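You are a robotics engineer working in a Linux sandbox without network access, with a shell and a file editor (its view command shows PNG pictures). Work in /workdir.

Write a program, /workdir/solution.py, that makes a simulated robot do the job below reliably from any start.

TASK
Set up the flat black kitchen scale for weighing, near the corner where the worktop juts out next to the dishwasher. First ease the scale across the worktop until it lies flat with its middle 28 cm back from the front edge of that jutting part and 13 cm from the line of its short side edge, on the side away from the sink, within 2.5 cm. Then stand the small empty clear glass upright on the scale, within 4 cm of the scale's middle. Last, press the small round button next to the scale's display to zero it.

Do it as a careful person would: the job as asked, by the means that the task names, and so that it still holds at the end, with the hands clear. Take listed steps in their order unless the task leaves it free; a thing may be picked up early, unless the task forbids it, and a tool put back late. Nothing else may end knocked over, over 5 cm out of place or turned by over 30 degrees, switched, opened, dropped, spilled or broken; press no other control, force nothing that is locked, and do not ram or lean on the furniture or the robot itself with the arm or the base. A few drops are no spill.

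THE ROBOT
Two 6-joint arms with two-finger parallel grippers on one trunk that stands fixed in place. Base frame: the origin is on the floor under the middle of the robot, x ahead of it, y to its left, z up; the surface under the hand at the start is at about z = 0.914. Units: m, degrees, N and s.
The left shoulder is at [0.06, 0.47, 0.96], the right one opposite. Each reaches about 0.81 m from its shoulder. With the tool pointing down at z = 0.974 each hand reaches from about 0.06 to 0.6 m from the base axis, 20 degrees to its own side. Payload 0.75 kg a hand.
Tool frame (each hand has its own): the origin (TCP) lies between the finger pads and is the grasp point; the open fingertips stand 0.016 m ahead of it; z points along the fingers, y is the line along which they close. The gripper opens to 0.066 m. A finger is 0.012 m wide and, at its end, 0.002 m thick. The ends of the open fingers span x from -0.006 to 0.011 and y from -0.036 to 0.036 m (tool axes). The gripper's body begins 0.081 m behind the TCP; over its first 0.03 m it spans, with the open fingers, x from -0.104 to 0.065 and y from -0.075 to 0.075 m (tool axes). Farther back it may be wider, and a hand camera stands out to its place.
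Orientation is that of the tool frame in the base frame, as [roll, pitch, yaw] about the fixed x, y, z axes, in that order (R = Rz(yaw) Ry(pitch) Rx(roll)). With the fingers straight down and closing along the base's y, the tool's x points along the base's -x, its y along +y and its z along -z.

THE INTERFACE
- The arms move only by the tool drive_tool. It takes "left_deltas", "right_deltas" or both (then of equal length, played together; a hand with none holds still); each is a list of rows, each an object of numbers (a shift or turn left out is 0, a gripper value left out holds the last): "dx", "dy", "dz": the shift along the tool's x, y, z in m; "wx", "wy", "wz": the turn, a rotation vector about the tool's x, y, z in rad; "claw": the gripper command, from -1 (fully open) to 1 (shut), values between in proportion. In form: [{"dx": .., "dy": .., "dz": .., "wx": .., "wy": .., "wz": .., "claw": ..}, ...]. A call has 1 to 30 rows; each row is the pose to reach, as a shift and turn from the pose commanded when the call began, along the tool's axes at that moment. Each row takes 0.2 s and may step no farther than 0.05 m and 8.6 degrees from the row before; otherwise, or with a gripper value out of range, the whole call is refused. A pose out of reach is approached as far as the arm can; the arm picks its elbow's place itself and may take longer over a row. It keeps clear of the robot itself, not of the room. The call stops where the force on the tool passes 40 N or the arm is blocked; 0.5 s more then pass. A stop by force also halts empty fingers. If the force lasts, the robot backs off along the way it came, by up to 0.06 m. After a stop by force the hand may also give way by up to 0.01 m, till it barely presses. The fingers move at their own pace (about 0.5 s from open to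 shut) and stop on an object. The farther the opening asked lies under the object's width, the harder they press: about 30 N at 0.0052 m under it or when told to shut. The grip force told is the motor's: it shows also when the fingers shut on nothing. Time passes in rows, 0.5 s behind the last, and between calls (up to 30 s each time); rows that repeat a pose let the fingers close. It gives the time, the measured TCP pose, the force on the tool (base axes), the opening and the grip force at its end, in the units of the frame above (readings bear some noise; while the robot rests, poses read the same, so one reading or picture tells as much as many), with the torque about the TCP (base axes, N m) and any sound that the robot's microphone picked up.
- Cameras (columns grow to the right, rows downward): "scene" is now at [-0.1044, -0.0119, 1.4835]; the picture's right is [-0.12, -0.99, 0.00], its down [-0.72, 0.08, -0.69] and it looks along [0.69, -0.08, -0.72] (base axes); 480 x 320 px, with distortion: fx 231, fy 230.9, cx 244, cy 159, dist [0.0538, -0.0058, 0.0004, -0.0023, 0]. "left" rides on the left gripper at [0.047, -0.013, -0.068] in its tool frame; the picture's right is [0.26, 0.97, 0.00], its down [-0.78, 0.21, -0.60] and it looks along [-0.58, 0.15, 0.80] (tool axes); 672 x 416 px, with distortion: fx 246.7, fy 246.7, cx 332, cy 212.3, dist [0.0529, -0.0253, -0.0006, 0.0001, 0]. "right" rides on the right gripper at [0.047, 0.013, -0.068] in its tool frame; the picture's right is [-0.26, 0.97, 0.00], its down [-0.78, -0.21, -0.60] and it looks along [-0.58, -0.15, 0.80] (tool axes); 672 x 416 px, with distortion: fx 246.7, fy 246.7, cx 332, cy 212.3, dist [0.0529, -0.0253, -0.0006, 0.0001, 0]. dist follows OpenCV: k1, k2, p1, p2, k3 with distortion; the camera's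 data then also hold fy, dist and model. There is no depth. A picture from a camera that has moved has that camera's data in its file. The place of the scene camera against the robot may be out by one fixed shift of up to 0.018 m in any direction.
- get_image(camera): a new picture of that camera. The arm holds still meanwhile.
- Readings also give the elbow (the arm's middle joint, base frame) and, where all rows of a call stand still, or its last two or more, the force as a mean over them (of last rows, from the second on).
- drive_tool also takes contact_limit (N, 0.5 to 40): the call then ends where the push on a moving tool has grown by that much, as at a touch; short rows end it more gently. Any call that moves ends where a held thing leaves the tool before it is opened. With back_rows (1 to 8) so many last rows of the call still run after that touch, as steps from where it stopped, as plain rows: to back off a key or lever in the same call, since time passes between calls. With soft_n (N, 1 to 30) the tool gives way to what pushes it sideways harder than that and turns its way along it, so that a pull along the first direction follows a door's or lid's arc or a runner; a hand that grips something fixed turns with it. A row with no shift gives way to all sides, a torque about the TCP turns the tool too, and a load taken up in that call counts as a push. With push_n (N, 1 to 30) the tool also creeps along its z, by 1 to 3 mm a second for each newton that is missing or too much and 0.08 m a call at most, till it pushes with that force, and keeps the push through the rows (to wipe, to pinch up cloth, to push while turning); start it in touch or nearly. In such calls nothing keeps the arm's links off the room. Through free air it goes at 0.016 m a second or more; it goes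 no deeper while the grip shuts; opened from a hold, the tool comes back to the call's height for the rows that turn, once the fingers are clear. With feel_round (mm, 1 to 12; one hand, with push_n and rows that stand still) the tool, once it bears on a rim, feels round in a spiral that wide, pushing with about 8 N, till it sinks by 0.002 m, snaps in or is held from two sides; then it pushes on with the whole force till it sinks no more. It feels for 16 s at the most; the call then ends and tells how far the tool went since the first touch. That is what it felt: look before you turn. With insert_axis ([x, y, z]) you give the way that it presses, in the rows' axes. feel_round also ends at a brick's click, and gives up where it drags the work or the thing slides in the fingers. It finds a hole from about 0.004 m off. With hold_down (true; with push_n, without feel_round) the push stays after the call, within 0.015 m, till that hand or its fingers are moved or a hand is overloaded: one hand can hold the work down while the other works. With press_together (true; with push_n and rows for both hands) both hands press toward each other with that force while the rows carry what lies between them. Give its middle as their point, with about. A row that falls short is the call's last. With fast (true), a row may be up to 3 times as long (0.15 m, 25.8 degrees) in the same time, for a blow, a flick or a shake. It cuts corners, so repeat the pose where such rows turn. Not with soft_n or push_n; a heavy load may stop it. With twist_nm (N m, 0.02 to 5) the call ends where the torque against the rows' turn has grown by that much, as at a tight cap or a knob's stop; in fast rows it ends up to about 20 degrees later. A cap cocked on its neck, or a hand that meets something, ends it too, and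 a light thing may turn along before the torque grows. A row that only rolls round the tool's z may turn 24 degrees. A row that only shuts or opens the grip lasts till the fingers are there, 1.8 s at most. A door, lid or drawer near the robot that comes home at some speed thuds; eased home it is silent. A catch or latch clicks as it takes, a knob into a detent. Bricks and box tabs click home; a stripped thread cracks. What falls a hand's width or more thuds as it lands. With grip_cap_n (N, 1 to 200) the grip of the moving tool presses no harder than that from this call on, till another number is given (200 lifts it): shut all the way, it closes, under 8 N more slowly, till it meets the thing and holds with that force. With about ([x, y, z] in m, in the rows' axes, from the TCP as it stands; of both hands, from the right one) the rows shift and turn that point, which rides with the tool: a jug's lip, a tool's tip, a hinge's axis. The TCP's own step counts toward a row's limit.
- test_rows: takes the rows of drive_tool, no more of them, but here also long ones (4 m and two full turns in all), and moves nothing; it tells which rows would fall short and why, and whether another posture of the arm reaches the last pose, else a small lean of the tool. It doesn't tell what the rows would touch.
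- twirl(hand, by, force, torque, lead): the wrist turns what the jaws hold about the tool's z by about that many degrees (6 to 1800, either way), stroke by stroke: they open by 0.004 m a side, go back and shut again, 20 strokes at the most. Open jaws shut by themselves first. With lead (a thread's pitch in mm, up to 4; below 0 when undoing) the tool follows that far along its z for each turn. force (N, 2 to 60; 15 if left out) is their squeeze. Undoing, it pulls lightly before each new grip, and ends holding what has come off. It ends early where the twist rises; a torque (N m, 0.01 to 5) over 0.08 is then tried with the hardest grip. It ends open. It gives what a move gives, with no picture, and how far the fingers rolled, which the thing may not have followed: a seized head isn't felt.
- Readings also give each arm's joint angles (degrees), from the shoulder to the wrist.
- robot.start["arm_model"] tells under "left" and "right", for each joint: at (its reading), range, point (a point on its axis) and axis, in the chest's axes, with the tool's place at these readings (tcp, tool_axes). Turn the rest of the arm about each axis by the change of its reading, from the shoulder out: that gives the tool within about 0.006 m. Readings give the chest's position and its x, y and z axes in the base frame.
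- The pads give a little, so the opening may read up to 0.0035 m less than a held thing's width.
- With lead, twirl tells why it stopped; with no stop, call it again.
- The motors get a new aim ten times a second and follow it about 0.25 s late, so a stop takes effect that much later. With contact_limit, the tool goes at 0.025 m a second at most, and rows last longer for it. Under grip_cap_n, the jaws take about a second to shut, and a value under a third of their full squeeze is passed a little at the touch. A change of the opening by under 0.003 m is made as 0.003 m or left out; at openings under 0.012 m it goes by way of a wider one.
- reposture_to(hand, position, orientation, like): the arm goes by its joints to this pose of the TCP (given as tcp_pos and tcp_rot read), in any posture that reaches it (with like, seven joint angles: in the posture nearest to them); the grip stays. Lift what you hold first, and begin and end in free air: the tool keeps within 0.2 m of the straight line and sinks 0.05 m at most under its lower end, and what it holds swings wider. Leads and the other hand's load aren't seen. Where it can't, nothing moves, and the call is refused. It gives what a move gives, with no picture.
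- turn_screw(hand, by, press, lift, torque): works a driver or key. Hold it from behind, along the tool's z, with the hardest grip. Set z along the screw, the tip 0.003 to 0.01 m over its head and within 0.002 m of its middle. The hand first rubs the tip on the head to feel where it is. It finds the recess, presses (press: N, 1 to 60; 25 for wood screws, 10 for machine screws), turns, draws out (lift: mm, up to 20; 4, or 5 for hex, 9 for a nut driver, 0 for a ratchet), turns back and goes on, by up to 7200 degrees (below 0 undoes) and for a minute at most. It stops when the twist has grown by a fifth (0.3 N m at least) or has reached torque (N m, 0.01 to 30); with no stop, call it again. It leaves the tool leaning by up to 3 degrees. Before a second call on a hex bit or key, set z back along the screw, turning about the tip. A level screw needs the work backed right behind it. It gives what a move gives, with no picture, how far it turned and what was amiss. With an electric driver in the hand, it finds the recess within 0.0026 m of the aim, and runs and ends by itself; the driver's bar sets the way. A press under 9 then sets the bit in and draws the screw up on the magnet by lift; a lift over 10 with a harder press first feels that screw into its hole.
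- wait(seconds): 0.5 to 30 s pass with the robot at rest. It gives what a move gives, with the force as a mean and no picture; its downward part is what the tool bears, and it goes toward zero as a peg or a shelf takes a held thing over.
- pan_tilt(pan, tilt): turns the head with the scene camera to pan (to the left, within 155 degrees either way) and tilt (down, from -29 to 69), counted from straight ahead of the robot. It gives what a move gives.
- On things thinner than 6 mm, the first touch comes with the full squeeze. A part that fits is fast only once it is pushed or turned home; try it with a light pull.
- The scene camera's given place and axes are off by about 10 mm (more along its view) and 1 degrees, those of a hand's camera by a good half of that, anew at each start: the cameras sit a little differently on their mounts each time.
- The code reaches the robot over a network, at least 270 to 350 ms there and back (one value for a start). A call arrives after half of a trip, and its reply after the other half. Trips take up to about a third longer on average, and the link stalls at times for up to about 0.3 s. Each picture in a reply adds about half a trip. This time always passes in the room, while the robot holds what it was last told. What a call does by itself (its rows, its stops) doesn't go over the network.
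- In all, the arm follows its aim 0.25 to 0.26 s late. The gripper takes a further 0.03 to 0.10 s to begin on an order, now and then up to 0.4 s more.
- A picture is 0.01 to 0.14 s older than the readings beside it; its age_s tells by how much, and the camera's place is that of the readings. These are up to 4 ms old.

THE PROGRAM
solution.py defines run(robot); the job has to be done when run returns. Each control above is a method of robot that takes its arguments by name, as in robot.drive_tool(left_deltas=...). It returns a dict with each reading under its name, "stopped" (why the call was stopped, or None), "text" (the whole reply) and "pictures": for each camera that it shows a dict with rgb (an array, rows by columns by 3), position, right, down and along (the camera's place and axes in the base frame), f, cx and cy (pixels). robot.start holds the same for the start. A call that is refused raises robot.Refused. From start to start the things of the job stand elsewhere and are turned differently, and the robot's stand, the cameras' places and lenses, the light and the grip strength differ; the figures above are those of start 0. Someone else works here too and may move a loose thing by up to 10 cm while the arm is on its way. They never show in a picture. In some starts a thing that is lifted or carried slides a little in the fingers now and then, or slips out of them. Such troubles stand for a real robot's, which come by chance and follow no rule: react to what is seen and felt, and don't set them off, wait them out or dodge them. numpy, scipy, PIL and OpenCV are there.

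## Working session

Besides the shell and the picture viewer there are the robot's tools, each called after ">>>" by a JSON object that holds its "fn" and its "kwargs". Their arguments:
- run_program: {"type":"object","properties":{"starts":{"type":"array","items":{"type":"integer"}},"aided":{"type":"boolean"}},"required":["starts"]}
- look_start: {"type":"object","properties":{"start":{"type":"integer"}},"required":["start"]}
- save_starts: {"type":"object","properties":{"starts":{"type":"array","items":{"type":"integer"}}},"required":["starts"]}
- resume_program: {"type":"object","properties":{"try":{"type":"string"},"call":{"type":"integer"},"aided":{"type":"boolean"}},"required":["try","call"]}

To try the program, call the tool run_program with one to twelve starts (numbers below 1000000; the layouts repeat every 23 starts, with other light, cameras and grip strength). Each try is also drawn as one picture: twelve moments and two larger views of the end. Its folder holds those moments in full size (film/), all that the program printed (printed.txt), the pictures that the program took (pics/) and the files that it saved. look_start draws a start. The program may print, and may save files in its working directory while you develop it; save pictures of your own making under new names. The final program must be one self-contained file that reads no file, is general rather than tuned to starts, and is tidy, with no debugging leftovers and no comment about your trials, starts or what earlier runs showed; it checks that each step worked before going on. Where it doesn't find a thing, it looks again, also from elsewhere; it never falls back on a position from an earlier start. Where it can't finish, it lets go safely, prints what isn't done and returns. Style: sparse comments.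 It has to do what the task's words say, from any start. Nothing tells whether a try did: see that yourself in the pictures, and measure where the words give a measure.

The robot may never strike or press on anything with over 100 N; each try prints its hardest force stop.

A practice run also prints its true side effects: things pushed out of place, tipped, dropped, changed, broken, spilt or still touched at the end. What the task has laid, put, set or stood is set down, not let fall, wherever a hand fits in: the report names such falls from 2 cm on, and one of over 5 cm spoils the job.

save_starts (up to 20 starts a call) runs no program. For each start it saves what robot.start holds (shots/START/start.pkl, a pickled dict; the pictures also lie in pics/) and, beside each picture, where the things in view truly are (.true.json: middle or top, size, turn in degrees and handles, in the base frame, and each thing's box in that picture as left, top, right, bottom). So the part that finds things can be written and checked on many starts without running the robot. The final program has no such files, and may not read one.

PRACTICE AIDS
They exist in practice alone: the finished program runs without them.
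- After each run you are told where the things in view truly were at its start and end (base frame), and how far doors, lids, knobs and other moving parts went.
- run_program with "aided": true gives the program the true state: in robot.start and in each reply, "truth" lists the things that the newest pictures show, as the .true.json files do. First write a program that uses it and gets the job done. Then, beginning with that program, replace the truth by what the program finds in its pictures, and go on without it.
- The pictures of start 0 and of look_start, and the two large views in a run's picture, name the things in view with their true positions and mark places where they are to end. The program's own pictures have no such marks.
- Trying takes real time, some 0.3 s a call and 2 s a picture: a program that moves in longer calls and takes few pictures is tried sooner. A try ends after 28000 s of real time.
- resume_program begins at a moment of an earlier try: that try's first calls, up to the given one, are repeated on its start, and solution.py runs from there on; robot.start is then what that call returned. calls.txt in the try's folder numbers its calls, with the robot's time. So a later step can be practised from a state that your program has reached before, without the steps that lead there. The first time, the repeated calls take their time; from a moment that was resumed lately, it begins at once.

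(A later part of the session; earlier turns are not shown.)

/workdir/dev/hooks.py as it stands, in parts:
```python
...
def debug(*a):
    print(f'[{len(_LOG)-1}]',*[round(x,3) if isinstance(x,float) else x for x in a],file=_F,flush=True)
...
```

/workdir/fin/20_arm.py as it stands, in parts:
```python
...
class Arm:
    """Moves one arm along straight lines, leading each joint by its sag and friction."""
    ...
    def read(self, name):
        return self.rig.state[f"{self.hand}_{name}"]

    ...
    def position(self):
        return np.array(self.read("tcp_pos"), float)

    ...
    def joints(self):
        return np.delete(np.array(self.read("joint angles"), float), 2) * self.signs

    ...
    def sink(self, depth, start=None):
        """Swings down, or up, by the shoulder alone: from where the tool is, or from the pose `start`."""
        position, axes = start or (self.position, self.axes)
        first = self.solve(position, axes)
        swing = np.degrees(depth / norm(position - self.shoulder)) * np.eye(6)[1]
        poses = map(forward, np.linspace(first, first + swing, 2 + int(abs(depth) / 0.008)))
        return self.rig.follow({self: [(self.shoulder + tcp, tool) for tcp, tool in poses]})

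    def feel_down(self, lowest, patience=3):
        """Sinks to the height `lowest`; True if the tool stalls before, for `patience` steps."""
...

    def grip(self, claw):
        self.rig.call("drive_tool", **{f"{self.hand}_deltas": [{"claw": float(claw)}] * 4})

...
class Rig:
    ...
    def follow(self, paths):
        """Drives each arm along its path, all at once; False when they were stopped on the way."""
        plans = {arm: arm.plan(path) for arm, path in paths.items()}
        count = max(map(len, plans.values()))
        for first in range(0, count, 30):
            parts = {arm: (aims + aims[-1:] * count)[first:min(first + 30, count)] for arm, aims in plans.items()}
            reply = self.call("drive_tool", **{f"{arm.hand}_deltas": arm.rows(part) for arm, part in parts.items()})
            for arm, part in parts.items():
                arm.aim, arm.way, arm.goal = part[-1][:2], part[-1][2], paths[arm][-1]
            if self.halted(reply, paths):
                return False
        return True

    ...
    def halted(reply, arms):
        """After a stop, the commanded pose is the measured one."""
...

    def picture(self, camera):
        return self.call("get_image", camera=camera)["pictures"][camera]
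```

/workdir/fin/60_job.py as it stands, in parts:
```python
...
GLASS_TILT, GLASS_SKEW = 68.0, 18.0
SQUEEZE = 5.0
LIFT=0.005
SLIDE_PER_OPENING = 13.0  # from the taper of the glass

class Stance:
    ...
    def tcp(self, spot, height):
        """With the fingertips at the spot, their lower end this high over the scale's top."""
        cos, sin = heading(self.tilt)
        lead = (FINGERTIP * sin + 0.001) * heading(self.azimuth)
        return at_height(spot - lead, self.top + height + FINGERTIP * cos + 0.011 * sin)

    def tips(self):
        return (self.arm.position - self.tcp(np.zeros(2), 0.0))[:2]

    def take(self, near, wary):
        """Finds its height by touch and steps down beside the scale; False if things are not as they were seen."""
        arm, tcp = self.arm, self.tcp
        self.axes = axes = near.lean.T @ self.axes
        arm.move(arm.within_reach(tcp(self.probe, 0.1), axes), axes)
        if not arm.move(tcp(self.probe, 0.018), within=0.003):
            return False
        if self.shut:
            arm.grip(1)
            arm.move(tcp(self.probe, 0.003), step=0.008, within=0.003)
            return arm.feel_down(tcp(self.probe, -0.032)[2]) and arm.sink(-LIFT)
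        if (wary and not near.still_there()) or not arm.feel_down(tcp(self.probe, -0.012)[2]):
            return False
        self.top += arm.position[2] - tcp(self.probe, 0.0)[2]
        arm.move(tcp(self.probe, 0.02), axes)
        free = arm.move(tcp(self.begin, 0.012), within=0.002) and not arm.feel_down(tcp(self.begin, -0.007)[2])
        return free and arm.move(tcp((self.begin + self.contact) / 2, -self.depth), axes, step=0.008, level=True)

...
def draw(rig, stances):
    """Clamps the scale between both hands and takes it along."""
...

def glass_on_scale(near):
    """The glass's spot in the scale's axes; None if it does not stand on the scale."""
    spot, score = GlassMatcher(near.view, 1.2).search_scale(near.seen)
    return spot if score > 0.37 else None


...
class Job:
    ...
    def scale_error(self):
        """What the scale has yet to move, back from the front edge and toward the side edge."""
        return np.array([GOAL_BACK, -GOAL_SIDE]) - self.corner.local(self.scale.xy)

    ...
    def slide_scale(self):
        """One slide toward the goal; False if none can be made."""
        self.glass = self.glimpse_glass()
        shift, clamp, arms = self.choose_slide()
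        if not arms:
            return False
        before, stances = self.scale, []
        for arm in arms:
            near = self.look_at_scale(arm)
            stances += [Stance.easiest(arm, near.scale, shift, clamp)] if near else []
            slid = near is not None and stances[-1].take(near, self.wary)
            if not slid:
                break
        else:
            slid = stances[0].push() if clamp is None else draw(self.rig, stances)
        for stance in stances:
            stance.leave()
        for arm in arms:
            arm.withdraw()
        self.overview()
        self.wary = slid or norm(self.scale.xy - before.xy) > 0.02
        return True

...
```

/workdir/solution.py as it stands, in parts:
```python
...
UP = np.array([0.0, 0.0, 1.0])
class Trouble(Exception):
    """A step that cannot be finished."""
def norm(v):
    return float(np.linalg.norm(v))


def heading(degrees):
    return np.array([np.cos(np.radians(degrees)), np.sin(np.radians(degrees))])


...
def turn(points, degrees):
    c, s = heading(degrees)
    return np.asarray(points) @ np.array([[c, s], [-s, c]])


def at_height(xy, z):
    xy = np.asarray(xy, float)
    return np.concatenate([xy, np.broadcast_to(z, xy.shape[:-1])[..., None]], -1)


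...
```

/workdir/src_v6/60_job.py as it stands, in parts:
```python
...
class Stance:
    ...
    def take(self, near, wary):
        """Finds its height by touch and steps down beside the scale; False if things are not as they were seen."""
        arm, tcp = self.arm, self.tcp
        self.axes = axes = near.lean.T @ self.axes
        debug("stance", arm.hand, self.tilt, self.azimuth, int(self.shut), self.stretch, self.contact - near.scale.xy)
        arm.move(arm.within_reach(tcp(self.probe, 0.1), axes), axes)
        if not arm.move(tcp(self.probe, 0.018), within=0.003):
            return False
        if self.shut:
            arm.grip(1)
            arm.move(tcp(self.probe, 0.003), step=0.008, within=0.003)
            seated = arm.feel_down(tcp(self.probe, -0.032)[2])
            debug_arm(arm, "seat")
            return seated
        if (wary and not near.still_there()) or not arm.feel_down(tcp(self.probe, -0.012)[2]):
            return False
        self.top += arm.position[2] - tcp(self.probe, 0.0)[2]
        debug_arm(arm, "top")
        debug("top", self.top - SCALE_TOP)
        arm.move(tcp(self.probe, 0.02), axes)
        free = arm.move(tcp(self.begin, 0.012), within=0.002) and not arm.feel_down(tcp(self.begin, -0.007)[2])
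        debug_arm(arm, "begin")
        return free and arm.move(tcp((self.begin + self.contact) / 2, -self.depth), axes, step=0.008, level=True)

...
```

```bash
cd /workdir; cut -c1-150 $(ls -d runs/* | tail -1)/dbg.txt | sed 's/ glass\[.*//'
```

```text
[0]    TRUTH right scale[ 0.52  -0.171  0.923]y-91t0
[1] scale error [-0.0205 -0.0003] 0.056
[2] felt1  t 190.7 [ 0.4708 -0.0535  0.9268] e [2 1 6] q [-53  42  61   7  37  -2] F [-7  9  7] w 0.0
[2] take   t 191.7 [ 0.4719 -0.0528  0.9264] e [ 1  1 -5] q [-53  42  61   7  37  -3] F [ 7 -8 -4] w 0.0
[4] felt1  t 218.7 [ 0.4837 -0.2816  0.9292] e [-2  1  3] q [ 21  20  88   7  67 -30] F [-14  -7   7] w 0.0
[4] take   t 219.8 [ 0.4821 -0.281   0.932 ] e [-2  0 -2] q [ 21  20  88   7  67 -29] F [ 6  1 -6] w 0.0
[5] squeeze [[0.0, 0.0, 0.0], [0.0, 0.0, 0.0]]
[5] sq     t 223.8 [ 0.4787 -0.0751  0.9304] e [ 7  0 -3] q [-54  48  49   8  44  -4] F [-16  29  -3] w 0.0
[5] sq     t 223.8 [ 0.4846 -0.2607  0.9334] e [3 0 1] q [ 24  22  85   6  68 -26] F [-20 -15  -1] w 0.0
[6]    TRUTH scene scale[ 0.521 -0.168  0.923]y-91t0
[6]    ! 226.9 drive_tool stopped in row 8 (left hand): the force on the tool passed its limit at 40 N (the readings are from after the stop); the com
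[6] squeeze [[-15.0, -1.0, 0.0], [-9.0, -1.0, 0.0]]
[6] sq     t 226.9 [ 0.4802 -0.0745  0.9292] e [0 0 0] q [-54  48  48  10  45  -6] F [ 1  1 -1] w 0.0
[6] sq     t 226.9 [ 0.485  -0.2611  0.9336] e [0 0 0] q [ 24  22  85   5  68 -24] F [-6 -3 -3] w 0.0
[7]    TRUTH scene scale[ 0.522 -0.169  0.923]y-91t0
[7] leave  t 234.4 [ 0.4781 -0.0617  1.0014] e [ 0  1 10] q [-54  43  45   8  52  -4] F [ 2 -3  2] w 0.066
[8] leave  t 239.6 [ 0.4883 -0.2731  0.9959] e [ 1 -1 11] q [ 23  18  78   5  77 -24] F [10  4 -2] w 0.066
[10] scale error [-0.0224 -0.0012] 0.382
[11] felt1  t 291.9 [ 0.4609 -0.0518  0.9271] e [0 1 6] q [-54  40  63  10  38  -8] F [-10  12   8] w 0.0
[11] take   t 292.9 [ 0.4613 -0.0517  0.9287] e [ 0  0 -3] q [-54  40  63  10  38  -7] F [ 14 -18  -2] w 0.0
[13] felt1  t 320.4 [ 0.4877 -0.2805  0.9296] e [ 0 -1  7] q [ 21  21  87   6  67 -30] F [-8 -4  9] w 0.0
[13] take   t 321.5 [ 0.4876 -0.2804  0.9296] e [ 0  0 -5] q [ 21  21  87   6  67 -30] F [16  6  5] w 0.0
[14] squeeze [[0.0, 0.0, 0.0], [0.0, 0.0, 0.0]]
[14] sq     t 325.8 [ 0.466  -0.0745  0.9295] e [ 3  0 -6] q [-55  46  52  10  44  -8] F [-18  29  -2] w 0.0
[14] sq     t 325.8 [ 0.4909 -0.2595  0.9322] e [5 1 3] q [ 24  22  85   5  66 -26] F [-15 -14   0] w 0.0
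[15]    TRUTH scene scale[ 0.524 -0.167  0.923]y-91t0
[15]    ! 328.8 drive_tool stopped in row 8 (left hand): the force on the tool passed its limit at 40 N (the readings are from after the stop); the co
[15] squeeze [[-15.0, -0.0, 0.0], [-14.0, -0.0, 0.0]]
[15] sq     t 328.8 [ 0.4685 -0.0737  0.9299] e [0 0 0] q [-56  47  51  12  45 -10] F [ 3 -4  0] w 0.0
[15] sq     t 328.8 [ 0.4896 -0.2608  0.9325] e [0 0 0] q [ 24  21  86   4  65 -24] F [-6 -2  0] w 0.0
[16]    TRUTH scene scale[ 0.524 -0.168  0.923]y-91t0
[16] leave  t 336.9 [ 0.4674 -0.0582  1.0073] e [0 0 9] q [-55  41  47  10  53  -7] F [-11  15  -5] w 0.066
[17] leave  t 342.2 [ 0.497  -0.2762  0.9733] e [4 1 7] q [ 22  19  82   4  71 -25] F [ 2  1 -6] w 0.066
[19] scale error [-0.0248 -0.0021] -0.152
[20] felt1  t 389.5 [ 0.4721 -0.0535  0.9264] e [ 0 -1  5] q [-53  42  61   4  38   1] F [-13  18   4] w 0.0
[20] take   t 390.6 [ 0.4721 -0.0538  0.9264] e [ 0  0 -5] q [-53  42  61   4  37   1] F [ 3 -6  1] w 0.0
[22] felt1  t 419.4 [ 0.4697 -0.2681  0.9302] e [-1  1  7] q [ 26  17  93   2  62 -22] F [-4 -1 16] w 0.0
[22] take   t 420.4 [ 0.4695 -0.268   0.9303] e [ 0  0 -5] q [ 26  17  93   2  62 -23] F [14  5  4] w 0.0
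[23] squeeze [[0.0, 0.0, 0.0], [0.0, 0.0, 0.0]]
[23] sq     t 424.4 [ 0.4714 -0.0694  0.9264] e [0 0 0] q [-54  45  54   6  41  -1] F [-18  27   0] w 0.0
[23] sq     t 424.4 [ 0.4726 -0.2536  0.9334] e [3 0 3] q [ 28  18  91   0  62 -20] F [-18 -15   1] w 0.0
[24]    TRUTH scene scale[ 0.527 -0.162  0.923]y-92t0
[24] squeeze [[-13.0, -1.0, 0.0], [-15.0, -1.0, 0.0]]
[24] sq     t 427.4 [ 0.4735 -0.0699  0.9268] e [15  0  0] q [-54  46  53   8  42  -3] F [-7 24  4] w 0.0
[24] sq     t 427.4 [ 0.4719 -0.2537  0.9337] e [17  0  4] q [ 28  17  92  -1  61 -17] F [20 -4 11] w 0.0
[25]    TRUTH scene scale[ 0.528 -0.164  0.923]y-92t0
[25]    ! 429.5 drive_tool stopped in row 4 (left hand): the force on the tool passed its limit at 40 N (the readings are from after the stop); the co
[25] squeeze [[-15.0, -1.0, 0.0], [-15.0, -1.0, 0.0]]
[25] sq     t 429.5 [ 0.478  -0.0679  0.9271] e [0 0 0] q [-54  46  52   8  43  -4] F [ 4 -5  2] w 0.0
[25] sq     t 429.5 [ 0.4682 -0.2549  0.9341] e [0 0 0] q [ 28  17  92  -2  61 -16] F [-11  -7  -4] w 0.0
[26]    TRUTH scene scale[ 0.526 -0.166  0.923]y-94t0
[26] leave  t 435.7 [ 0.4682 -0.058   0.9643] e [-3  1  3] q [-54  42  53   8  47  -3] F [-1  2 -7] w 0.066
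[27] leave  t 440.8 [ 0.4761 -0.2686  0.9748] e [3 1 6] q [ 26  14  88  -1  67 -18] F [ 2  0 -8] w 0.066
[29] scale error [-0.0243 -0.0047] -3.239
[30] felt1  t 491.3 [ 0.4815 -0.0518  0.9262] e [ 2 -4 17] q [-52  43  59   5  38   1] F [-14  19   6] w 0.0
[30] take   t 492.4 [ 0.4818 -0.0534  0.9275] e [ 0 -1 -4] q [-52  43  59   5  37   1] F [-2  2 -2] w 0.0
[32] felt1  t 520.0 [ 0.4691 -0.2682  0.9303] e [ 0 -1  7] q [ 26  17  93   2  62 -23] F [-11  -6   9] w 0.0
[32] take   t 521.0 [ 0.4688 -0.2682  0.9305] e [-1  0 -5] q [ 26  17  93   2  61 -23] F [15  8  4] w 0.0
[33] squeeze [[0.0, 0.0, 0.0], [0.0, 0.0, 0.0]]
[33] sq     t 525.0 [ 0.4873 -0.0704  0.932 ] e [6 0 0] q [-53  47  50   6  42  -1] F [-10  17   0] w 0.0
[33] sq     t 525.0 [ 0.4757 -0.2548  0.9338] e [6 0 3] q [ 27  18  90   0  62 -20] F [-17 -14  -1] w 0.0
[34]    TRUTH scene scale[ 0.528 -0.165  0.923]y-93t0
[34] squeeze [[-15.0, -0.0, 0.0], [-13.0, -0.0, 0.0]]
[34] sq     t 528.0 [ 0.4874 -0.0703  0.9324] e [21 -1  1] q [-53  47  50   8  43  -4] F [ 3 12  4] w 0.0
[34] sq     t 528.0 [ 0.4758 -0.2545  0.934 ] e [20 -1  4] q [ 28  18  91  -1  61 -18] F [20 -6  9] w 0.0
[35]    TRUTH scene scale[ 0.529 -0.165  0.923]y-93t0
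[35]    ! 530.2 drive_tool stopped in row 5 (left hand): the force on the tool passed its limit at 40 N (the readings are from after the stop); the co
[35] squeeze [[-15.0, -0.0, 0.0], [-13.0, -0.0, 0.0]]
[35] sq     t 530.2 [ 0.4876 -0.0706  0.9328] e [0 0 0] q [-54  48  48  10  44  -5] F [-1  1 -1] w 0.0
[35] sq     t 530.2 [ 0.4745 -0.2542  0.9345] e [0 0 0] q [ 28  18  91  -2  61 -17] F [0 1 2] w 0.0
[36]    TRUTH scene scale[ 0.528 -0.165  0.923]y-94t0
[36] leave  t 536.4 [ 0.4906 -0.0555  0.9678] e [ 1 -1  5] q [-52  44  50   8  46  -3] F [ 5 -9 -3] w 0.066
[37] leave  t 541.4 [ 0.4784 -0.27    0.9755] e [5 1 6] q [ 26  14  88  -1  66 -19] F [-1  1 -8] w 0.066
[39] scale error [-0.0295 -0.0059] -2.956
[40] felt1  t 590.4 [ 0.4841 -0.048   0.926 ] e [2 0 8] q [-51  43  59   3  38   3] F [-6  8  7] w 0.0
[40] take   t 591.5 [ 0.4849 -0.0482  0.9272] e [ 1  0 -4] q [-51  43  59   4  38   3] F [-10  12  -4] w 0.0
[42] felt1  t 623.0 [ 0.4718 -0.2679  0.9301] e [ 1 -1  7] q [ 25  18  92   2  63 -24] F [-13  -7  10] w 0.0
[42] take   t 624.0 [ 0.4717 -0.2678  0.9302] e [ 0  0 -5] q [ 25  18  92   2  63 -24] F [ 7  4 -1] w 0.0
[43] squeeze [[0.0, 0.0, 0.0], [0.0, 0.0, 0.0]]
[43] sq     t 628.0 [ 0.4859 -0.0676  0.9269] e [ 1  0 -3] q [-53  48  50   5  44   1] F [-19  29   0] w 0.0
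[43] sq     t 628.0 [ 0.4776 -0.2515  0.9333] e [5 0 3] q [ 27  19  89   1  63 -21] F [-17 -14  -1] w 0.0
[44]    TRUTH scene scale[ 0.532 -0.163  0.923]y-95t0
[44]    ! 631.0 drive_tool stopped in row 8 (left hand): the force on the tool passed its limit at 40 N (the readings are from after the stop); the co
[44] squeeze [[-15.0, -2.0, 0.0], [-15.0, -2.0, 0.0]]
[44] sq     t 631.0 [ 0.4879 -0.0678  0.9272] e [0 0 0] q [-53  48  48   7  45  -2] F [0 0 0] w 0.0
[44] sq     t 631.0 [ 0.4766 -0.2519  0.9334] e [0 0 0] q [ 28  19  89   0  62 -18] F [-8 -4 -2] w 0.0
[45]    TRUTH scene scale[ 0.533 -0.164  0.923]y-95t0
[45] leave  t 637.2 [ 0.4901 -0.0554  0.9748] e [-1 -1  9] q [-52  44  46   5  50   1] F [ 7 -7 -4] w 0.066
[46] leave  t 642.3 [ 0.4817 -0.2676  0.9815] e [3 1 8] q [ 26  16  85   0  70 -21] F [ 4  3 -4] w 0.066
[48] scale error [-0.0327 -0.0068] -4.295
[49] felt1  t 692.9 [ 0.4908 -0.0451  0.9258] e [ 0 -1  8] q [-50  43  58   1  39   5] F [-15  17   4] w 0.0
[49] take   t 694.0 [ 0.4907 -0.0452  0.9257] e [ 0  0 -5] q [-50  43  58   1  39   5] F [-8  9 -2] w 0.0
[51] felt1  t 721.5 [ 0.4762 -0.2975  0.9296] e [0 0 7] q [ 19  16  94   9  62 -33] F [-5 -3 13] w 0.0
[51] take   t 722.6 [ 0.4762 -0.2974  0.9296] e [ 0  0 -5] q [ 19  16  94   9  62 -33] F [11  3  6] w 0.0
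[52] squeeze [[0.0, 0.0, 0.0], [0.0, 0.0, 0.0]]
[52] sq     t 726.7 [ 0.4907 -0.0739  0.9262] e [ 2  0 -1] q [-52  50  46   3  45   2] F [-18  25  -1] w 0.0
[52] sq     t 726.7 [ 0.4816 -0.2659  0.931 ] e [4 0 2] q [ 23  18  91   8  61 -29] F [-16  -8  -3] w 0.0
[53]    TRUTH scene scale[ 0.535 -0.169  0.923]y-95t0
[53] squeeze [[-14.0, -3.0, 0.0], [-15.0, -3.0, 0.0]]
[53] sq     t 729.6 [ 0.4911 -0.0778  0.9267] e [17 -1 -1] q [-53  51  43   6  47  -1] F [-10  26   2] w 0.0
[53] sq     t 729.6 [ 0.4788 -0.2625  0.9301] e [15 -1  1] q [ 24  18  92   8  60 -27] F [22  1  7] w 0.0
[54]    TRUTH scene scale[ 0.536 -0.173  0.923]y-95t0
[54]    ! 731.7 drive_tool stopped in row 4 (left hand): the force on the tool passed its limit at 40 N (the readings are from after the stop); the co
[54] squeeze [[-15.0, -3.0, 0.0], [-13.0, -3.0, 0.0]]
[54] sq     t 731.7 [ 0.4934 -0.0784  0.9268] e [0 0 0] q [-53  52  41   6  48  -2] F [-5  8 -3] w 0.0
[54] sq     t 731.7 [ 0.476  -0.2652  0.9313] e [0 0 0] q [ 24  17  92   7  60 -26] F [-15  -7  -3] w 0.0
[55]    TRUTH scene scale[ 0.534 -0.177  0.923]y-96t0
[55] leave  t 737.8 [ 0.4891 -0.0691  0.9669] e [-2  0  5] q [-53  48  41   5  52   0] F [  8 -10  -4] w 0.066
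[56] leave  t 742.9 [ 0.4785 -0.2751  0.9699] e [3 0 5] q [ 22  15  89   6  66 -26] F [ 1  0 -8] w 0.066
[58] scale error [-0.0357  0.0068] -5.305
[59] felt1  t 802.4 [ 0.4926 -0.061   0.9259] e [ 2 -3 17] q [-51  47  52   3  41   3] F [-12  14   6] w 0.0
[59] take   t 803.5 [ 0.4931 -0.0618  0.9267] e [ 0 -1 -4] q [-51  47  52   3  41   3] F [-10  13  -5] w 0.0
[61] felt1  t 831.2 [ 0.489  -0.2827  0.9297] e [0 0 7] q [ 21  21  87   7  66 -29] F [-9 -3 11] w 0.0
[61] take   t 832.3 [ 0.4889 -0.2826  0.9297] e [ 0  0 -5] q [ 21  21  87   7  66 -29] F [ 7  3 -1] w 0.0
[62] squeeze [[0.0, 0.0, 0.0], [0.0, 0.0, 0.0]]
[62] sq     t 836.3 [ 0.4988 -0.0806  0.9322] e [6 0 1] q [-52  52  40   4  47   2] F [-18  29  -3] w 0.0
[62] sq     t 836.3 [ 0.4953 -0.2665  0.9317] e [5 0 2] q [ 23  22  84   6  66 -26] F [-19 -14  -2] w 0.0
[63]    TRUTH scene scale[ 0.536 -0.176  0.923]y-95t0
[63]    ! 839.3 drive_tool stopped in row 8 (left hand): the force on the tool passed its limit at 40 N (the readings are from after the stop); the co
[63] squeeze [[-15.0, 3.0, 0.0], [-13.0, 3.0, 0.0]]
[63] sq     t 839.3 [ 0.4982 -0.0795  0.9285] e [0 0 0] q [-53  53  40   6  48  -1] F [-5  7 -2] w 0.0
[63] sq     t 839.3 [ 0.4945 -0.2658  0.9321] e [0 0 0] q [ 24  22  84   4  66 -24] F [-10  -3  -5] w 0.0
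[64]    TRUTH scene scale[ 0.535 -0.176  0.923]y-95t0
[64] leave  t 845.4 [ 0.4966 -0.0687  0.9663] e [1 0 5] q [-52  48  42   6  50   0] F [ 11 -14  -1] w 0.066
[65] leave  t 850.5 [ 0.498  -0.282   0.9722] e [3 0 7] q [ 22  19  81   4  72 -25] F [-2 -2 -8] w 0.066
[67] scale error [-0.0355  0.0033] -3.955
[68] felt1  t 910.4 [ 0.4923 -0.057   0.9261] e [ 0 -1 11] q [-51  46  53   3  41   3] F [-6  9  7] w 0.0
[68] take   t 911.4 [ 0.4922 -0.057   0.926 ] e [ 0  0 -5] q [-51  46  53   3  41   3] F [ 2 -3  1] w 0.0
[70] felt1  t 941.6 [ 0.4703 -0.2696  0.9301] e [-1  2  7] q [ 26  18  91   1  64 -20] F [-8 -4 11] w 0.0
[70] take   t 942.7 [ 0.4701 -0.2694  0.9302] e [ 0  0 -5] q [ 26  18  91   1  64 -19] F [12  4  3] w 0.0
[71] squeeze [[0.0, 0.0, 0.0], [0.0, 0.0, 0.0]]
[71] sq     t 946.7 [ 0.4945 -0.0719  0.9279] e [4 0 2] q [-52  50  46   4  45   1] F [-19  29  -2] w 0.0
[71] sq     t 946.7 [ 0.4768 -0.2541  0.9346] e [6 0 4] q [ 27  19  88   1  64 -18] F [-18 -15   0] w 0.0
[72]    TRUTH scene scale[ 0.542 -0.168  0.923]y-96t0
[72]    ! 949.6 drive_tool stopped in row 8 (left hand): the force on the tool passed its limit at 40 N (the readings are from after the stop); the co
[72] squeeze [[-15.0, 1.0, 0.0], [-15.0, 1.0, 0.0]]
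[72] sq     t 949.6 [ 0.4973 -0.0707  0.9283] e [0 0 0] q [-52  50  44   6  46  -1] F [-2  2 -1] w 0.0
[72] sq     t 949.6 [ 0.4767 -0.2542  0.9349] e [0 0 0] q [ 28  19  88  -1  64 -15] F [-7 -3 -1] w 0.0
[73]    TRUTH scene scale[ 0.542 -0.169  0.923]y-96t0
[73] leave  t 955.7 [ 0.4926 -0.0608  0.9649] e [-1  0  3] q [-52  46  47   6  48   0] F [-1  2 -8] w 0.066
[74] leave  t 960.8 [ 0.4799 -0.2681  0.9774] e [3 1 8] q [ 26  16  85  -1  69 -17] F [ 8  3 -2] w 0.066
[76] scale error [-0.0404 -0.0029] -5.461
[77] felt1  t1011.4 [ 0.5029 -0.0496  0.9255] e [1 0 7] q [-50  46  52   0  42   7] F [-11  14   6] w 0.0
[77] take   t1012.5 [ 0.5031 -0.0499  0.9256] e [ 0  0 -5] q [-50  46  52   0  41   7] F [ 6 -8  2] w 0.0
[79] felt1  t1042.1 [ 0.4763 -0.2678  0.9301] e [1 0 7] q [ 26  20  89   1  66 -19] F [-6 -3 11] w 0.0
[79] take   t1043.2 [ 0.4762 -0.2677  0.9302] e [ 0  0 -5] q [ 26  19  89   1  65 -19] F [13  7  4] w 0.0
[80] squeeze [[0.0, 0.0, 0.0], [0.0, 0.0, 0.0]]
[80] sq     t1047.3 [ 0.5026 -0.0673  0.9258] e [1 0 0] q [-51  50  44   2  45   6] F [-20  28   0] w 0.0
[80] sq     t1047.3 [ 0.4823 -0.2493  0.9342] e [4 0 4] q [ 28  21  86   0  66 -17] F [-18 -13   0] w 0.0
[81]    TRUTH scene scale[ 0.545 -0.164  0.923]y-97t0
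[81] squeeze [[-14.0, -1.0, 0.0], [-15.0, -1.0, 0.0]]
[81] sq     t1050.2 [ 0.5042 -0.0673  0.9262] e [17 -2  1] q [-51  51  43   4  46   3] F [ 0 16  6] w 0.0
[81] sq     t1050.2 [ 0.482  -0.2492  0.9344] e [19 -2  5] q [ 28  21  86  -1  65 -14] F [19 -4 11] w 0.0
[82]    TRUTH scene scale[ 0.546 -0.165  0.923]y-98t0
[82]    ! 1052.4 drive_tool stopped in row 5 (left hand): the force on the tool passed its limit at 40 N (the readings are from after the stop); the c
[82] squeeze [[-15.0, -1.0, 0.0], [-15.0, -1.0, 0.0]]
[82] sq     t1052.4 [ 0.5071 -0.0668  0.9266] e [0 0 0] q [-51  52  42   5  47   1] F [ 1 -1  0] w 0.0
[82] sq     t1052.4 [ 0.4797 -0.2497  0.9347] e [0 0 0] q [ 28  20  87  -2  65 -13] F [-10  -6  -3] w 0.0
[83]    TRUTH scene scale[ 0.546 -0.166  0.923]y-99t0
[83] leave  t1058.7 [ 0.5064 -0.0541  0.9639] e [-1  1  2] q [-51  48  43   5  50   2] F [-1  2 -8] w 0.066
[84] leave  t1063.7 [ 0.4879 -0.2646  0.9791] e [4 1 9] q [ 26  18  82  -2  71 -16] F [ 5  4 -3] w 0.066
[86] scale error [-0.0449 -0.0043] -7.965
[87] felt1  t1114.2 [ 0.4845 -0.0421  0.9252] e [ 0 -1  4] q [-50  42  61  -3  37  11] F [-3  3  9] w 0.0
[87] take   t1115.2 [ 0.4853 -0.0426  0.9252] e [ 1  0 -5] q [-50  42  61  -3  37  11] F [ 8 -9  3] w 0.0
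[89] felt1  t1142.6 [ 0.4535 -0.2785  0.9297] e [0 0 7] q [ 24  15  96   4  63 -20] F [-10  -6  10] w 0.0
[89] take   t1143.7 [ 0.4535 -0.2783  0.9298] e [ 0  0 -5] q [ 24  15  96   4  63 -20] F [14  6  2] w 0.0
[90] squeeze [[0.0, 0.0, 0.0], [0.0, 0.0, 0.0]]
[90] sq     t1147.8 [ 0.4845 -0.0689  0.9261] e [3 0 1] q [-52  47  50   1  42   7] F [-21  31   0] w 0.0
[90] sq     t1147.8 [ 0.4608 -0.252   0.9305] e [4 0 1] q [ 27  18  92   3  63 -16] F [-16 -13   2] w 0.0
[91]    TRUTH scene scale[ 0.549 -0.17   0.923]y-99t0
[91] squeeze [[-15.0, -1.0, 0.0], [-15.0, -1.0, 0.0]]
[91] sq     t1150.7 [ 0.4874 -0.0687  0.9267] e [20 -3  2] q [-52  48  49   3  43   4] F [ 6 10  7] w 0.0
[91] sq     t1150.7 [ 0.4607 -0.2517  0.9308] e [18 -2  1] q [ 28  17  92   2  63 -13] F [18 -6 10] w 0.0
[92]    TRUTH scene scale[ 0.55  -0.171  0.923]y-99t0
[92]    ! 1152.8 drive_tool stopped in row 4 (left hand): the force on the tool passed its limit at 40 N (the readings are from after the stop); the c
[92] squeeze [[-15.0, -1.0, 0.0], [-14.0, -1.0, 0.0]]
[92] sq     t1152.8 [ 0.4908 -0.0679  0.9267] e [0 0 0] q [-52  48  48   4  44   3] F [ 4 -7  1] w 0.0
[92] sq     t1152.8 [ 0.4592 -0.2513  0.9311] e [0 0 0] q [ 28  17  93   1  62 -12] F [0 0 0] w 0.0
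[93]    TRUTH scene scale[ 0.55  -0.173  0.923]y-100t0
[93] leave  t1159.1 [ 0.4842 -0.0532  0.9601] e [-2  3 -1] q [-52  44  50   4  48   4] F [-1  1 -8] w 0.066
[94] leave  t1164.1 [ 0.4634 -0.2659  0.9737] e [3 0 5] q [ 26  14  89   1  69 -14] F [ 6  5 -4] w 0.066
[96] scale error [-0.052   0.0027] -9.474
[97] felt1  t1223.5 [ 0.5199 -0.0516  0.9242] e [ 1  0 15] q [-47  50  45  -7  45  19] F [-13  14   3] w 0.0
[97] take   t1224.6 [ 0.5196 -0.0516  0.9255] e [ 0  0 -4] q [-47  50  45  -7  45  19] F [ 4 -4 -1] w 0.0
[99] felt1  t1251.5 [ 0.4804 -0.278   0.9299] e [0 1 7] q [ 23  18  91   3  63 -20] F [-5 -3 12] w 0.0
[99] take   t1252.5 [ 0.4803 -0.2779  0.93  ] e [ 0  0 -5] q [ 24  18  91   3  63 -20] F [ 2  0 -1] w 0.0
[100] squeeze [[0.0, 0.0, 0.0], [0.0, 0.0, 0.0]]
[100] sq     t1256.5 [ 0.5205 -0.0751  0.9373] e [ 4 -1 10] q [-49  56  31  -5  51  15] F [-21  30  -1] w 0.0
[100] sq     t1256.5 [ 0.4911 -0.2542  0.9336] e [ 7 -1  3] q [ 26  21  86   2  64 -17] F [-18 -14  -1] w 0.0
[101]    TRUTH scene scale[ 0.553 -0.172  0.923]y-101t0
[101]    ! 1259.5 drive_tool stopped in row 8 (left hand): the force on the tool passed its limit at 40 N (the readings are from after the stop); the 
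[101] squeeze [[-15.0, 0.0, 0.0], [-15.0, 0.0, 0.0]]
[101] sq     t1259.5 [ 0.5233 -0.0737  0.9374] e [0 0 0] q [-49  57  30  -3  52  12] F [-2  2 -1] w 0.0
[101] sq     t1259.5 [ 0.4903 -0.2543  0.9338] e [0 0 0] q [ 26  21  86   0  64 -14] F [-8 -5 -3] w 0.0
[102]    TRUTH scene scale[ 0.554 -0.172  0.923]y-101t0
[102] leave  t1269.3 [ 0.5223 -0.0597  1.0042] e [-1  2 18] q [-48  53  26  -3  59  13] F [-7  8 -1] w 0.066
[103] leave  t1274.4 [ 0.4924 -0.2724  0.9755] e [3 0 5] q [ 24  18  83   1  70 -17] F [-2  0 -7] w 0.066
[105] scale error [-0.0541  0.0012] -9.391
[106] felt1  t1340.7 [ 0.496  -0.0443  0.9249] e [ 0  0 13] q [-49  45  55  -6  42  16] F [-17  19   2] w 0.0
[106] take   t1341.8 [ 0.4954 -0.0436  0.9247] e [-1  1 -5] q [-49  45  55  -6  42  16] F [-1  0 -6] w 0.0
[108] felt1  t1368.3 [ 0.4593 -0.2628  0.9303] e [ 0 -2  7] q [ 27  16  94   0  62 -14] F [-9 -4 12] w 0.0
[108] take   t1369.4 [ 0.4593 -0.2628  0.9304] e [ 0  0 -5] q [ 27  16  94   0  62 -14] F [13  9  4] w 0.0
[109] squeeze [[0.0, 0.0, 0.0], [0.0, 0.0, 0.0]]
[109] sq     t1373.4 [ 0.495  -0.0633  0.9363] e [ 3 -1  7] q [-50  48  48  -4  45  13] F [-18  26  -1] w 0.0
[109] sq     t1373.4 [ 0.4688 -0.2433  0.9357] e [ 6 -1  5] q [ 29  18  90  -1  63 -11] F [-18 -14   0] w 0.0
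[110]    TRUTH scene scale[ 0.557 -0.169  0.923]y-102t0
[110] squeeze [[-14.0, 0.0, 0.0], [-15.0, 0.0, 0.0]]
[110] sq     t1376.5 [ 0.4967 -0.0633  0.937 ] e [19 -3  8] q [-50  48  47  -1  45  10] F [-8 22  3] w 0.0
[110] sq     t1376.5 [ 0.4689 -0.2428  0.9362] e [21 -3  6] q [30 18 90 -3 63 -8] F [  6 -14   9] w 0.0
[111]    TRUTH scene scale[ 0.558 -0.169  0.923]y-103t0
[111] squeeze [[-14.0, 0.0, 0.0], [-15.0, 0.0, 0.0]]
[111] sq     t1379.5 [ 0.4986 -0.0629  0.9373] e [34 -5  8] q [-51  48  48   1  44   8] F [19  1  9] w 0.0
[111] sq     t1379.5 [ 0.4599 -0.2392  0.9363] e [26 -4  6] q [31 17 91 -4 63 -6] F [ 17 -12  11] w 0.0
[112]    TRUTH scene scale[ 0.553 -0.172  0.923]y-106t0
[112]    ! 1382.6 drive_tool left hand out of reach, approached as far as the arm can: row 2 (row 2: the arm is stretched; short by 0.006 m and 0.0 de
[112]    ! 1383.7 drive_tool left hand out of reach, approached as far as the arm can: row 1 (row 1: the arm is stretched; short by 0.011 m and 0.0 de
[112] leave  t1385.7 [ 0.5061 -0.091   0.9544] e [ 0 -1  0] q [-51  64  12  -2  63  11] F [-3  2  3] w 0.066
[113]    TRUTH scene scale[ 0.563 -0.174  0.923]y-113t0
[113] leave  t1390.7 [ 0.4683 -0.2039  0.9925] e [ 6 18 14] q [34 19 77 -1 74 -8] F [6 4 0] w 0.066
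[114]    TRUTH scene scale[ 0.565 -0.17   0.923]y-115t0
[115] scale error [-0.0656  0.0006] -24.73
```

```bash
cd /workdir; sed -n '/^def draw/,/^class Job/p' src_v4/60_job.py; for d in runs/026_* runs/027_* runs/028_*; do echo $d; grep -E 'stance|seat|push|TRUTH|!' $d/dbg.txt | sed 's/ glass\[.*//' | awk '/stance left.* 1 0\.[0-9]+ \[/{p=1} p{print} /pushed/{if(p){getline; print; p=0}}' | cut -c1-130 | head -44; done
```

```text
def draw(rig, stances):
    """Squeezes the scale between both hands, by the lag of their soft joints, and takes it along."""
    arms, inward = [stance.arm for stance in stances], np.array([stance.inward for stance in stances])

    def step(shifts):
        return rig.follow({arm: [arm.goal, (arm.goal[0] + at_height(shift, 0.0), arm.goal[1])] for arm, shift in zip(arms, shifts)})

    def lags():
        return np.array([arm.goal[0] - arm.position for arm in arms])[:, :2]

    slack = np.sum(lags() * inward)
    for _ in range(14):
        if np.sum(lags() * inward) - slack < SQUEEZE and not step(0.003 * inward):
            return False
    for arm in arms:
        debug_arm(arm, "push")
    for _ in range(40):
        rests = np.array([stance.end - stance.tips() for stance in stances])
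        rests -= inward * np.sum(rests * inward) / 2
        farthest = max(map(norm, rests))
        if farthest < 0.005 or norm(lags()) > 0.04:
            break
        if not step(rests * min(1, 0.006 / farthest)):
            return False
    for arm in arms:
        debug_arm(arm, "push")
        debug_look(rig, arm.hand)
    return step(-lags() - 0.003 * inward)


class Job:
runs/026_start36
[2] stance left 45 -50.0 1 0.546 [-0.0515  0.0841]
[3] seat   t 184.3 [0.5272 0.0022 0.9319] e [ 3 -2 13] q [-44  38  68  -5  29   8] F [-9 10  7] w 0.0
[4] stance right 24 50.0 1 0.482 [-0.0485 -0.0859]
[5] seat   t 232.7 [ 0.5337 -0.1953  0.9272] e [1 0 8] q [ 28  28  77   9  56 -27] F [-6 -4 14] w 0.0
[5] push   t 238.2 [ 0.5312 -0.002   0.9318] e [ 7  9 13] q [-44  40  64  -4  32   7] F [-19  25   5] w 0.0
[5] push   t 238.2 [ 0.5378 -0.1902  0.9271] e [ 5 -9  8] q [ 28  30  74   8  58 -26] F [-20 -19   2] w 0.0
[5] push   t 249.2 [ 0.5082 -0.0317  0.9323] e [26 20 13] q [-49  41  63   5  32  -5] F [-5 22  2] w 0.0
[6]    TRUTH left scale[ 0.572 -0.116  0.923]y-82t0
[6] push   t 249.2 [ 0.4953 -0.2231  0.9271] e [ 5 -1  8] q [ 26  20  92  10  50 -30] F [18  8  3] w 0.0
[7] pushed True 2 [-0.0286 -0.0319]
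[8]    TRUTH scene scale[ 0.571 -0.116  0.923]y-82t0
[9] stance left 45 -46.992 1 0.547 [-0.06    0.0783]
[10] pushed False 2 [-0.0201 -0.0036]
[12] stance left 45 -46.994 1 0.539 [-0.06    0.0783]
runs/027_start23
[2] stance left 45 -50.0 1 0.536 [-0.0047  0.0849]
[3] seat   t 481.6 [0.5229 0.1069 0.9314] e [ 3 -3 13] q [-35  25  92 -24  20  34] F [-12   9   8] w 0.0
[4] stance right 30 50.0 1 0.445 [ 0.0047 -0.0849]
[5] seat   t 533.2 [ 0.5325 -0.1124  0.9339] e [0 1 6] q [ 33  31  74  16  46 -20] F [-3 -2 10] w 0.0
[5] push   t 542.3 [0.5286 0.0926 0.9316] e [ 7  7 13] q [-37  27  88 -19  21  27] F [-16  18   7] w 0.0
[5] push   t 542.3 [ 0.5359 -0.095   0.9339] e [ 4 -5  6] q [ 35  34  70  14  48 -16] F [-15 -16   4] w 0.0
[5] push   t 568.1 [ 0.502  -0.0362  0.9324] e [16 11 14] q [-50  40  64   6  30  -6] F [-13  28   6] w 0.0
[6]    TRUTH left scale[ 0.521 -0.123  0.923]y-83t0
[6] push   t 568.1 [ 0.498  -0.2213  0.9341] e [2 2 6] q [ 23  16  99  26  41 -38] F [15  8 -1] w 0.0
[7] pushed True 2 [-0.0281 -0.1295]
[9] stance left 45 -46.399 1 0.51 [-0.0608  0.0776]
runs/028_start33
[13] stance left 45 -50.0 1 0.494 [-0.0528  0.0833]
[14] seat   t 240.7 [0.5389 0.0267 0.9391] e [ 2 -3 10] q [-41  35  74 -18  24  21] F [ 2 -1 10] w 0.0
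[15] stance right 33 50.0 1 0.465 [-0.0471 -0.0866]
[16] seat   t 292.1 [ 0.5463 -0.1698  0.9345] e [ 0 -1  6] q [ 27  27  82  21  43 -32] F [-8 -6 10] w 0.0
[16] push   t 295.3 [0.5406 0.0268 0.939 ] e [ 3  6 10] q [-40  36  73 -17  26  19] F [-22  23   7] w 0.0
[16] push   t 295.3 [ 0.5531 -0.1694  0.9343] e [ 8 -9  6] q [ 27  28  80  20  43 -30] F [-19 -18   3] w 0.0
[16] push   t 304.8 [0.4953 0.0281 0.9394] e [11 12 10] q [-44  29  85 -11  18  12] F [19 -8  0] w 0.0
[17]    TRUTH left scale[ 0.561 -0.066  0.923]y-88t0
[17] push   t 304.8 [ 0.5053 -0.1672  0.9344] e [ 5 -3  6] q [ 30  20  93  21  37 -30] F [18  6  0] w 0.0
[18] pushed True 2 [-0.0432 -0.0003]
[26]    TRUTH left scale[ 0.561 -0.066  0.923]y-88t0
runs/028_start43
[13] stance left 45 -50.0 1 0.494 [-0.0742  0.0857]
[14] seat   t 218.0 [ 0.49   -0.0191  0.9305] e [ 3 -2  4] q [-47  37  70  -9  30  11] F [0 0 5] w 0.0
[15]    TRUTH right scale[ 0.563 -0.129  0.923]y-92t0
[15] stance right 12 50.0 1 0.45 [-0.0758 -0.0843]
[16] seat   t 260.0 [ 0.4849 -0.22    0.9312] e [ 3 -2 19] q [ 30  22  86   1  61 -18] F [-4 -7 23] w 0.0
[16] push   t 262.9 [ 0.4884 -0.0205  0.9307] e [1 5 4] q [-48  38  68  -8  33   9] F [-15  20   3] w 0.0
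[16] push   t 262.9 [ 0.4863 -0.2183  0.9313] e [ 4 -9 19] q [ 30  23  84   1  62 -17] F [-23 -22  14] w 0.0
[16] push   t 274.8 [ 0.4274 -0.0151  0.9303] e [ 2 -2  3] q [-53  29  85  -2  23   1] F [ 13 -17  -1] w 0.0
[17]    TRUTH left scale[ 0.561 -0.125  0.923]y-95t0
[17] push   t 274.8 [ 0.4254 -0.2007  0.9316] e [14 -4 20] q [ 37  14  97  -1  56 -10] F [23  7 10] w 0.0
[18] pushed True 2 [-0.0613  0.009 ]
[20] stance left 45 -50.143 1 0.494 [-0.0687  0.0902]
runs/028_start51
[14] stance left 45 -50.0 1 0.562 [-0.077   0.0832]
[14] seat   t 264.5 [0.5475 0.0066 0.9367] e [ 1 -1  7] q [-42  40  64 -12  31  11] F [-19  16   4] w 0.0
[15] stance right 33 50.0 1 0.467 [-0.0729 -0.0868]
[15] seat   t 309.0 [ 0.5451 -0.1895  0.9293] e [0 2 6] q [ 26  26  85  17  42 -38] F [ 3  2 15] w 0.0
[15] push   t 313.1 [0.5519 0.0002 0.9365] e [5 4 7] q [-42  42  60 -10  33  10] F [-19  22   1] w 0.0
[15] push   t 313.1 [ 0.5486 -0.1871  0.9291] e [ 3 -8  6] q [ 27  26  83  14  43 -36] F [-21 -14   5] w 0.0
[15] push   t 321.3 [ 0.5302 -0.0289  0.9366] e [14 12  7] q [-46  43  58  -3  33   0] F [-13  23   3] w 0.0
[16]    TRUTH left scale[ 0.619 -0.111  0.923]y-81t0
[16] push   t 321.3 [ 0.5281 -0.2132  0.9293] e [1 2 6] q [ 24  21  92  18  40 -41] F [17  9 -1] w 0.0
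[17] pushed True 2 [-0.0187 -0.0321]
[18]    TRUTH scene scale[ 0.619 -0.112  0.923]y-81t0
runs/028_start63
[16] stance left 45 -50.0 1 0.543 [-0.0733  0.0865]
[16] seat   t 231.3 [ 0.4616 -0.0208  0.926 ] e [ 2 -3 10] q [-52  34  77   6  27  -1] F [-10  14   3] w 0.0
[17]    TRUTH right scale[ 0.536 -0.123  0.923]y-91t0
[17] stance right 12 50.0 1 0.428 [-0.0767 -0.0835]
[17] seat   t 269.9 [ 0.4602 -0.2182  0.9306] e [1 0 8] q [ 32  19  90   1  60 -17] F [-6 -6 10] w 0.0
[17] push   t 275.1 [ 0.4645 -0.0278  0.926 ] e [ 5  5 10] q [-52  36  73   7  29  -3] F [-14  24   7] w 0.0
[17] push   t 275.1 [ 0.4631 -0.2112  0.9306] e [ 3 -8  8] q [ 33  20  88   0  62 -16] F [-18 -19   7] w 0.0
[17] push   t 287.1 [ 0.4297 -0.0741  0.9277] e [18 12 12] q [-58  39  66  16  34 -15] F [-5 26  8] w 0.0
[18]    TRUTH left scale[ 0.532 -0.15   0.923]y-80t0
[18] push   t 287.1 [ 0.4287 -0.2535  0.9305] e [2 4 8] q [ 30  11 102   2  56 -20] F [14 11  2] w 0.0
[19] pushed True 2 [-0.0335 -0.049 ]
[20]    TRUTH scene scale[ 0.532 -0.151  0.923]y-80t0
[21] stance left 45 -43.904 1 0.575 [-0.0149  0.0837]
[22] pushed False 2 [-0.0334 -0.0199]
[23]    TRUTH scene scale[ 0.532 -0.149  0.923]y-79t0
[28] stance left 45 -43.377 1 0.574 [-0.0157  0.0835]
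[28] pushed False 2 [-0.0327 -0.0209]
[29]    TRUTH scene scale[ 0.532 -0.141  0.923]y-75t0
```

```bash
cd /workdir
python3 - <<'E'
def edit(f,pairs):
    s=open(f).read()
    for a,b in pairs:
        assert s.count(a)==1,(f,a,s.count(a))
        s=s.replace(a,b)
    open(f,'w').write(s)
s=open('fin/20_arm.py').read()
a=s.index('            if self.halted(reply, paths):'); b=s.index('    def picture(')
s=s[:a]+'''            astray = any(norm(arm.position - arm.aim[0]) > 0.07 for arm in paths)
            if reply["stopped"] or "commanded pose" in reply["text"] or astray:
                for arm in paths:
                    arm.aim = arm.goal = (arm.position, arm.axes)
                    arm.way = np.zeros(6)
                return False
        return True

'''+s[b:]
s=s.replace('''    def grip(self, claw):''','''    def ease_up(self, height):
        """Rises by about this much from what it bears on."""
        wanted = self.position[2] + height
        self.sink(-height)
        for _ in range(8):
            if self.position[2] < wanted - 0.0015:
                self.sink(-0.002, self.goal)

    def grip(self, claw):''')
open('fin/20_arm.py','w').write(s)
s=open('fin/60_job.py').read()
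a=s.index('def draw('); b=s.index('def glass_on_scale')
s=s[:a]+'''def draw(rig, stances, shift):
    """Hugs the scale between both hands, by the lag of their soft shoulders, and takes it along."""
    arms, inward = [stance.arm for stance in stances], at_height([stance.inward for stance in stances], 0.0)
    swings = np.array([arm.side * np.cross(arm.position - arm.shoulder, UP) for arm in arms])
    heights = [arm.position[2] for arm in arms]

    def positions():
        return np.array([arm.position for arm in arms])

    def lags():
        return np.array([arm.goal[0] for arm in arms]) - positions()

    def step(shifts):
        shifts[:, 2] = np.clip(0.5 * (heights - positions()[:, 2]), -0.002, 0.002)
        return rig.follow({arm: [arm.goal, (arm.goal[0] + way, arm.goal[1])] for arm, way in zip(arms, shifts)})

    held = step(0.014 * inward)
    slack = np.sum(lags() * inward)
    for _ in range(12):
        if held and np.sum(lags() * inward) - slack < HUG:
            held = step(np.radians(0.4) * swings)
    ends = positions() + at_height(shift, 0.0)
    for _ in range(30):
        rests = (ends - positions()) * [1, 1, 0]
        rests -= inward * np.sum(rests * inward) / 2
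        farthest = max(map(norm, rests))
        if not held or farthest < 0.004 or max(map(norm, lags())) > 0.045:
            break
        held = step(rests * min(0.8, 0.006 / farthest))
    step(-lags() - 0.006 * inward)
    return held


'''+s[b:]
open('fin/60_job.py','w').write(s)
edit('fin/60_job.py',[
('''            return arm.feel_down(tcp(self.probe, -0.032)[2]) and arm.sink(-LIFT)
''','''            seated = arm.feel_down(tcp(self.probe, -0.032)[2])
            arm.ease_up(0.005)
            return seated
'''),
('SQUEEZE = 5.0\nLIFT=0.005\n','HUG = 0.028\n'),
('draw(self.rig, stances)','draw(self.rig, stances, shift)'),
('''    def tips(self):
        return (self.arm.position - self.tcp(np.zeros(2), 0.0))[:2]

''',''),
])
E
cat > dev/x8.py <<'E'
def _one(a):
    F=np.array(a.read('contact_force')); r=heading(a.joints[0]); t=a.side*turn(r,90)
    return f"{np.round(a.position*1000).astype(int)} e{np.round((a.position-a.goal[0])*1000).astype(int)} r{F[:2]@r:.0f} t{F[:2]@t:.0f} z{F[2]:.0f}"
_fo=Rig.follow; _N=[0]
def _fo2(self,paths):
    r=_fo(self,paths)
    if len(paths)==2:
        _N[0]+=1
        if _N[0]%2 or not r:
            t=[t for t in self.robot.get_image(camera='scene').get('truth') or [] if t['name']=='kitchen scale']
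            debug(_N[0],_one(self.left),'|',_one(self.right),t and (np.round(np.array(t[0]['centre'])*1000).astype(int),round(t[0]['yaw']+90)))
    return r
Rig.follow=_fo2
_eu=Arm.ease_up
def _eu2(self,h):
    z=self.position[2]; _eu(self,h); debug('seat',round(z,4),_one(self),self.joints.round())
Arm.ease_up=_eu2
_ov=Job.overview
def _ov2(self):
    _ov(self); debug('scale error',self.scale_error(),self.scale.yaw)
    if _N[0]: raise Trouble('stop')
Job.overview=_ov2
def _stop(self): raise Trouble('stop')
Job.fetch_glass=_stop
E
cat > dev/l.sh <<'E'
cd /workdir; for d in $(ls -d runs/* | tail -${1:-1}); do echo $d; cut -c1-170 $d/dbg.txt | sed 's/ glass\[.*//; s/^\[[0-9]*\] *//; s/array//; s/  */ /g'; done
E
cat fin/*.py dev/hooks.py dev/x8.py > solution.py
```

```text
(no output)
```

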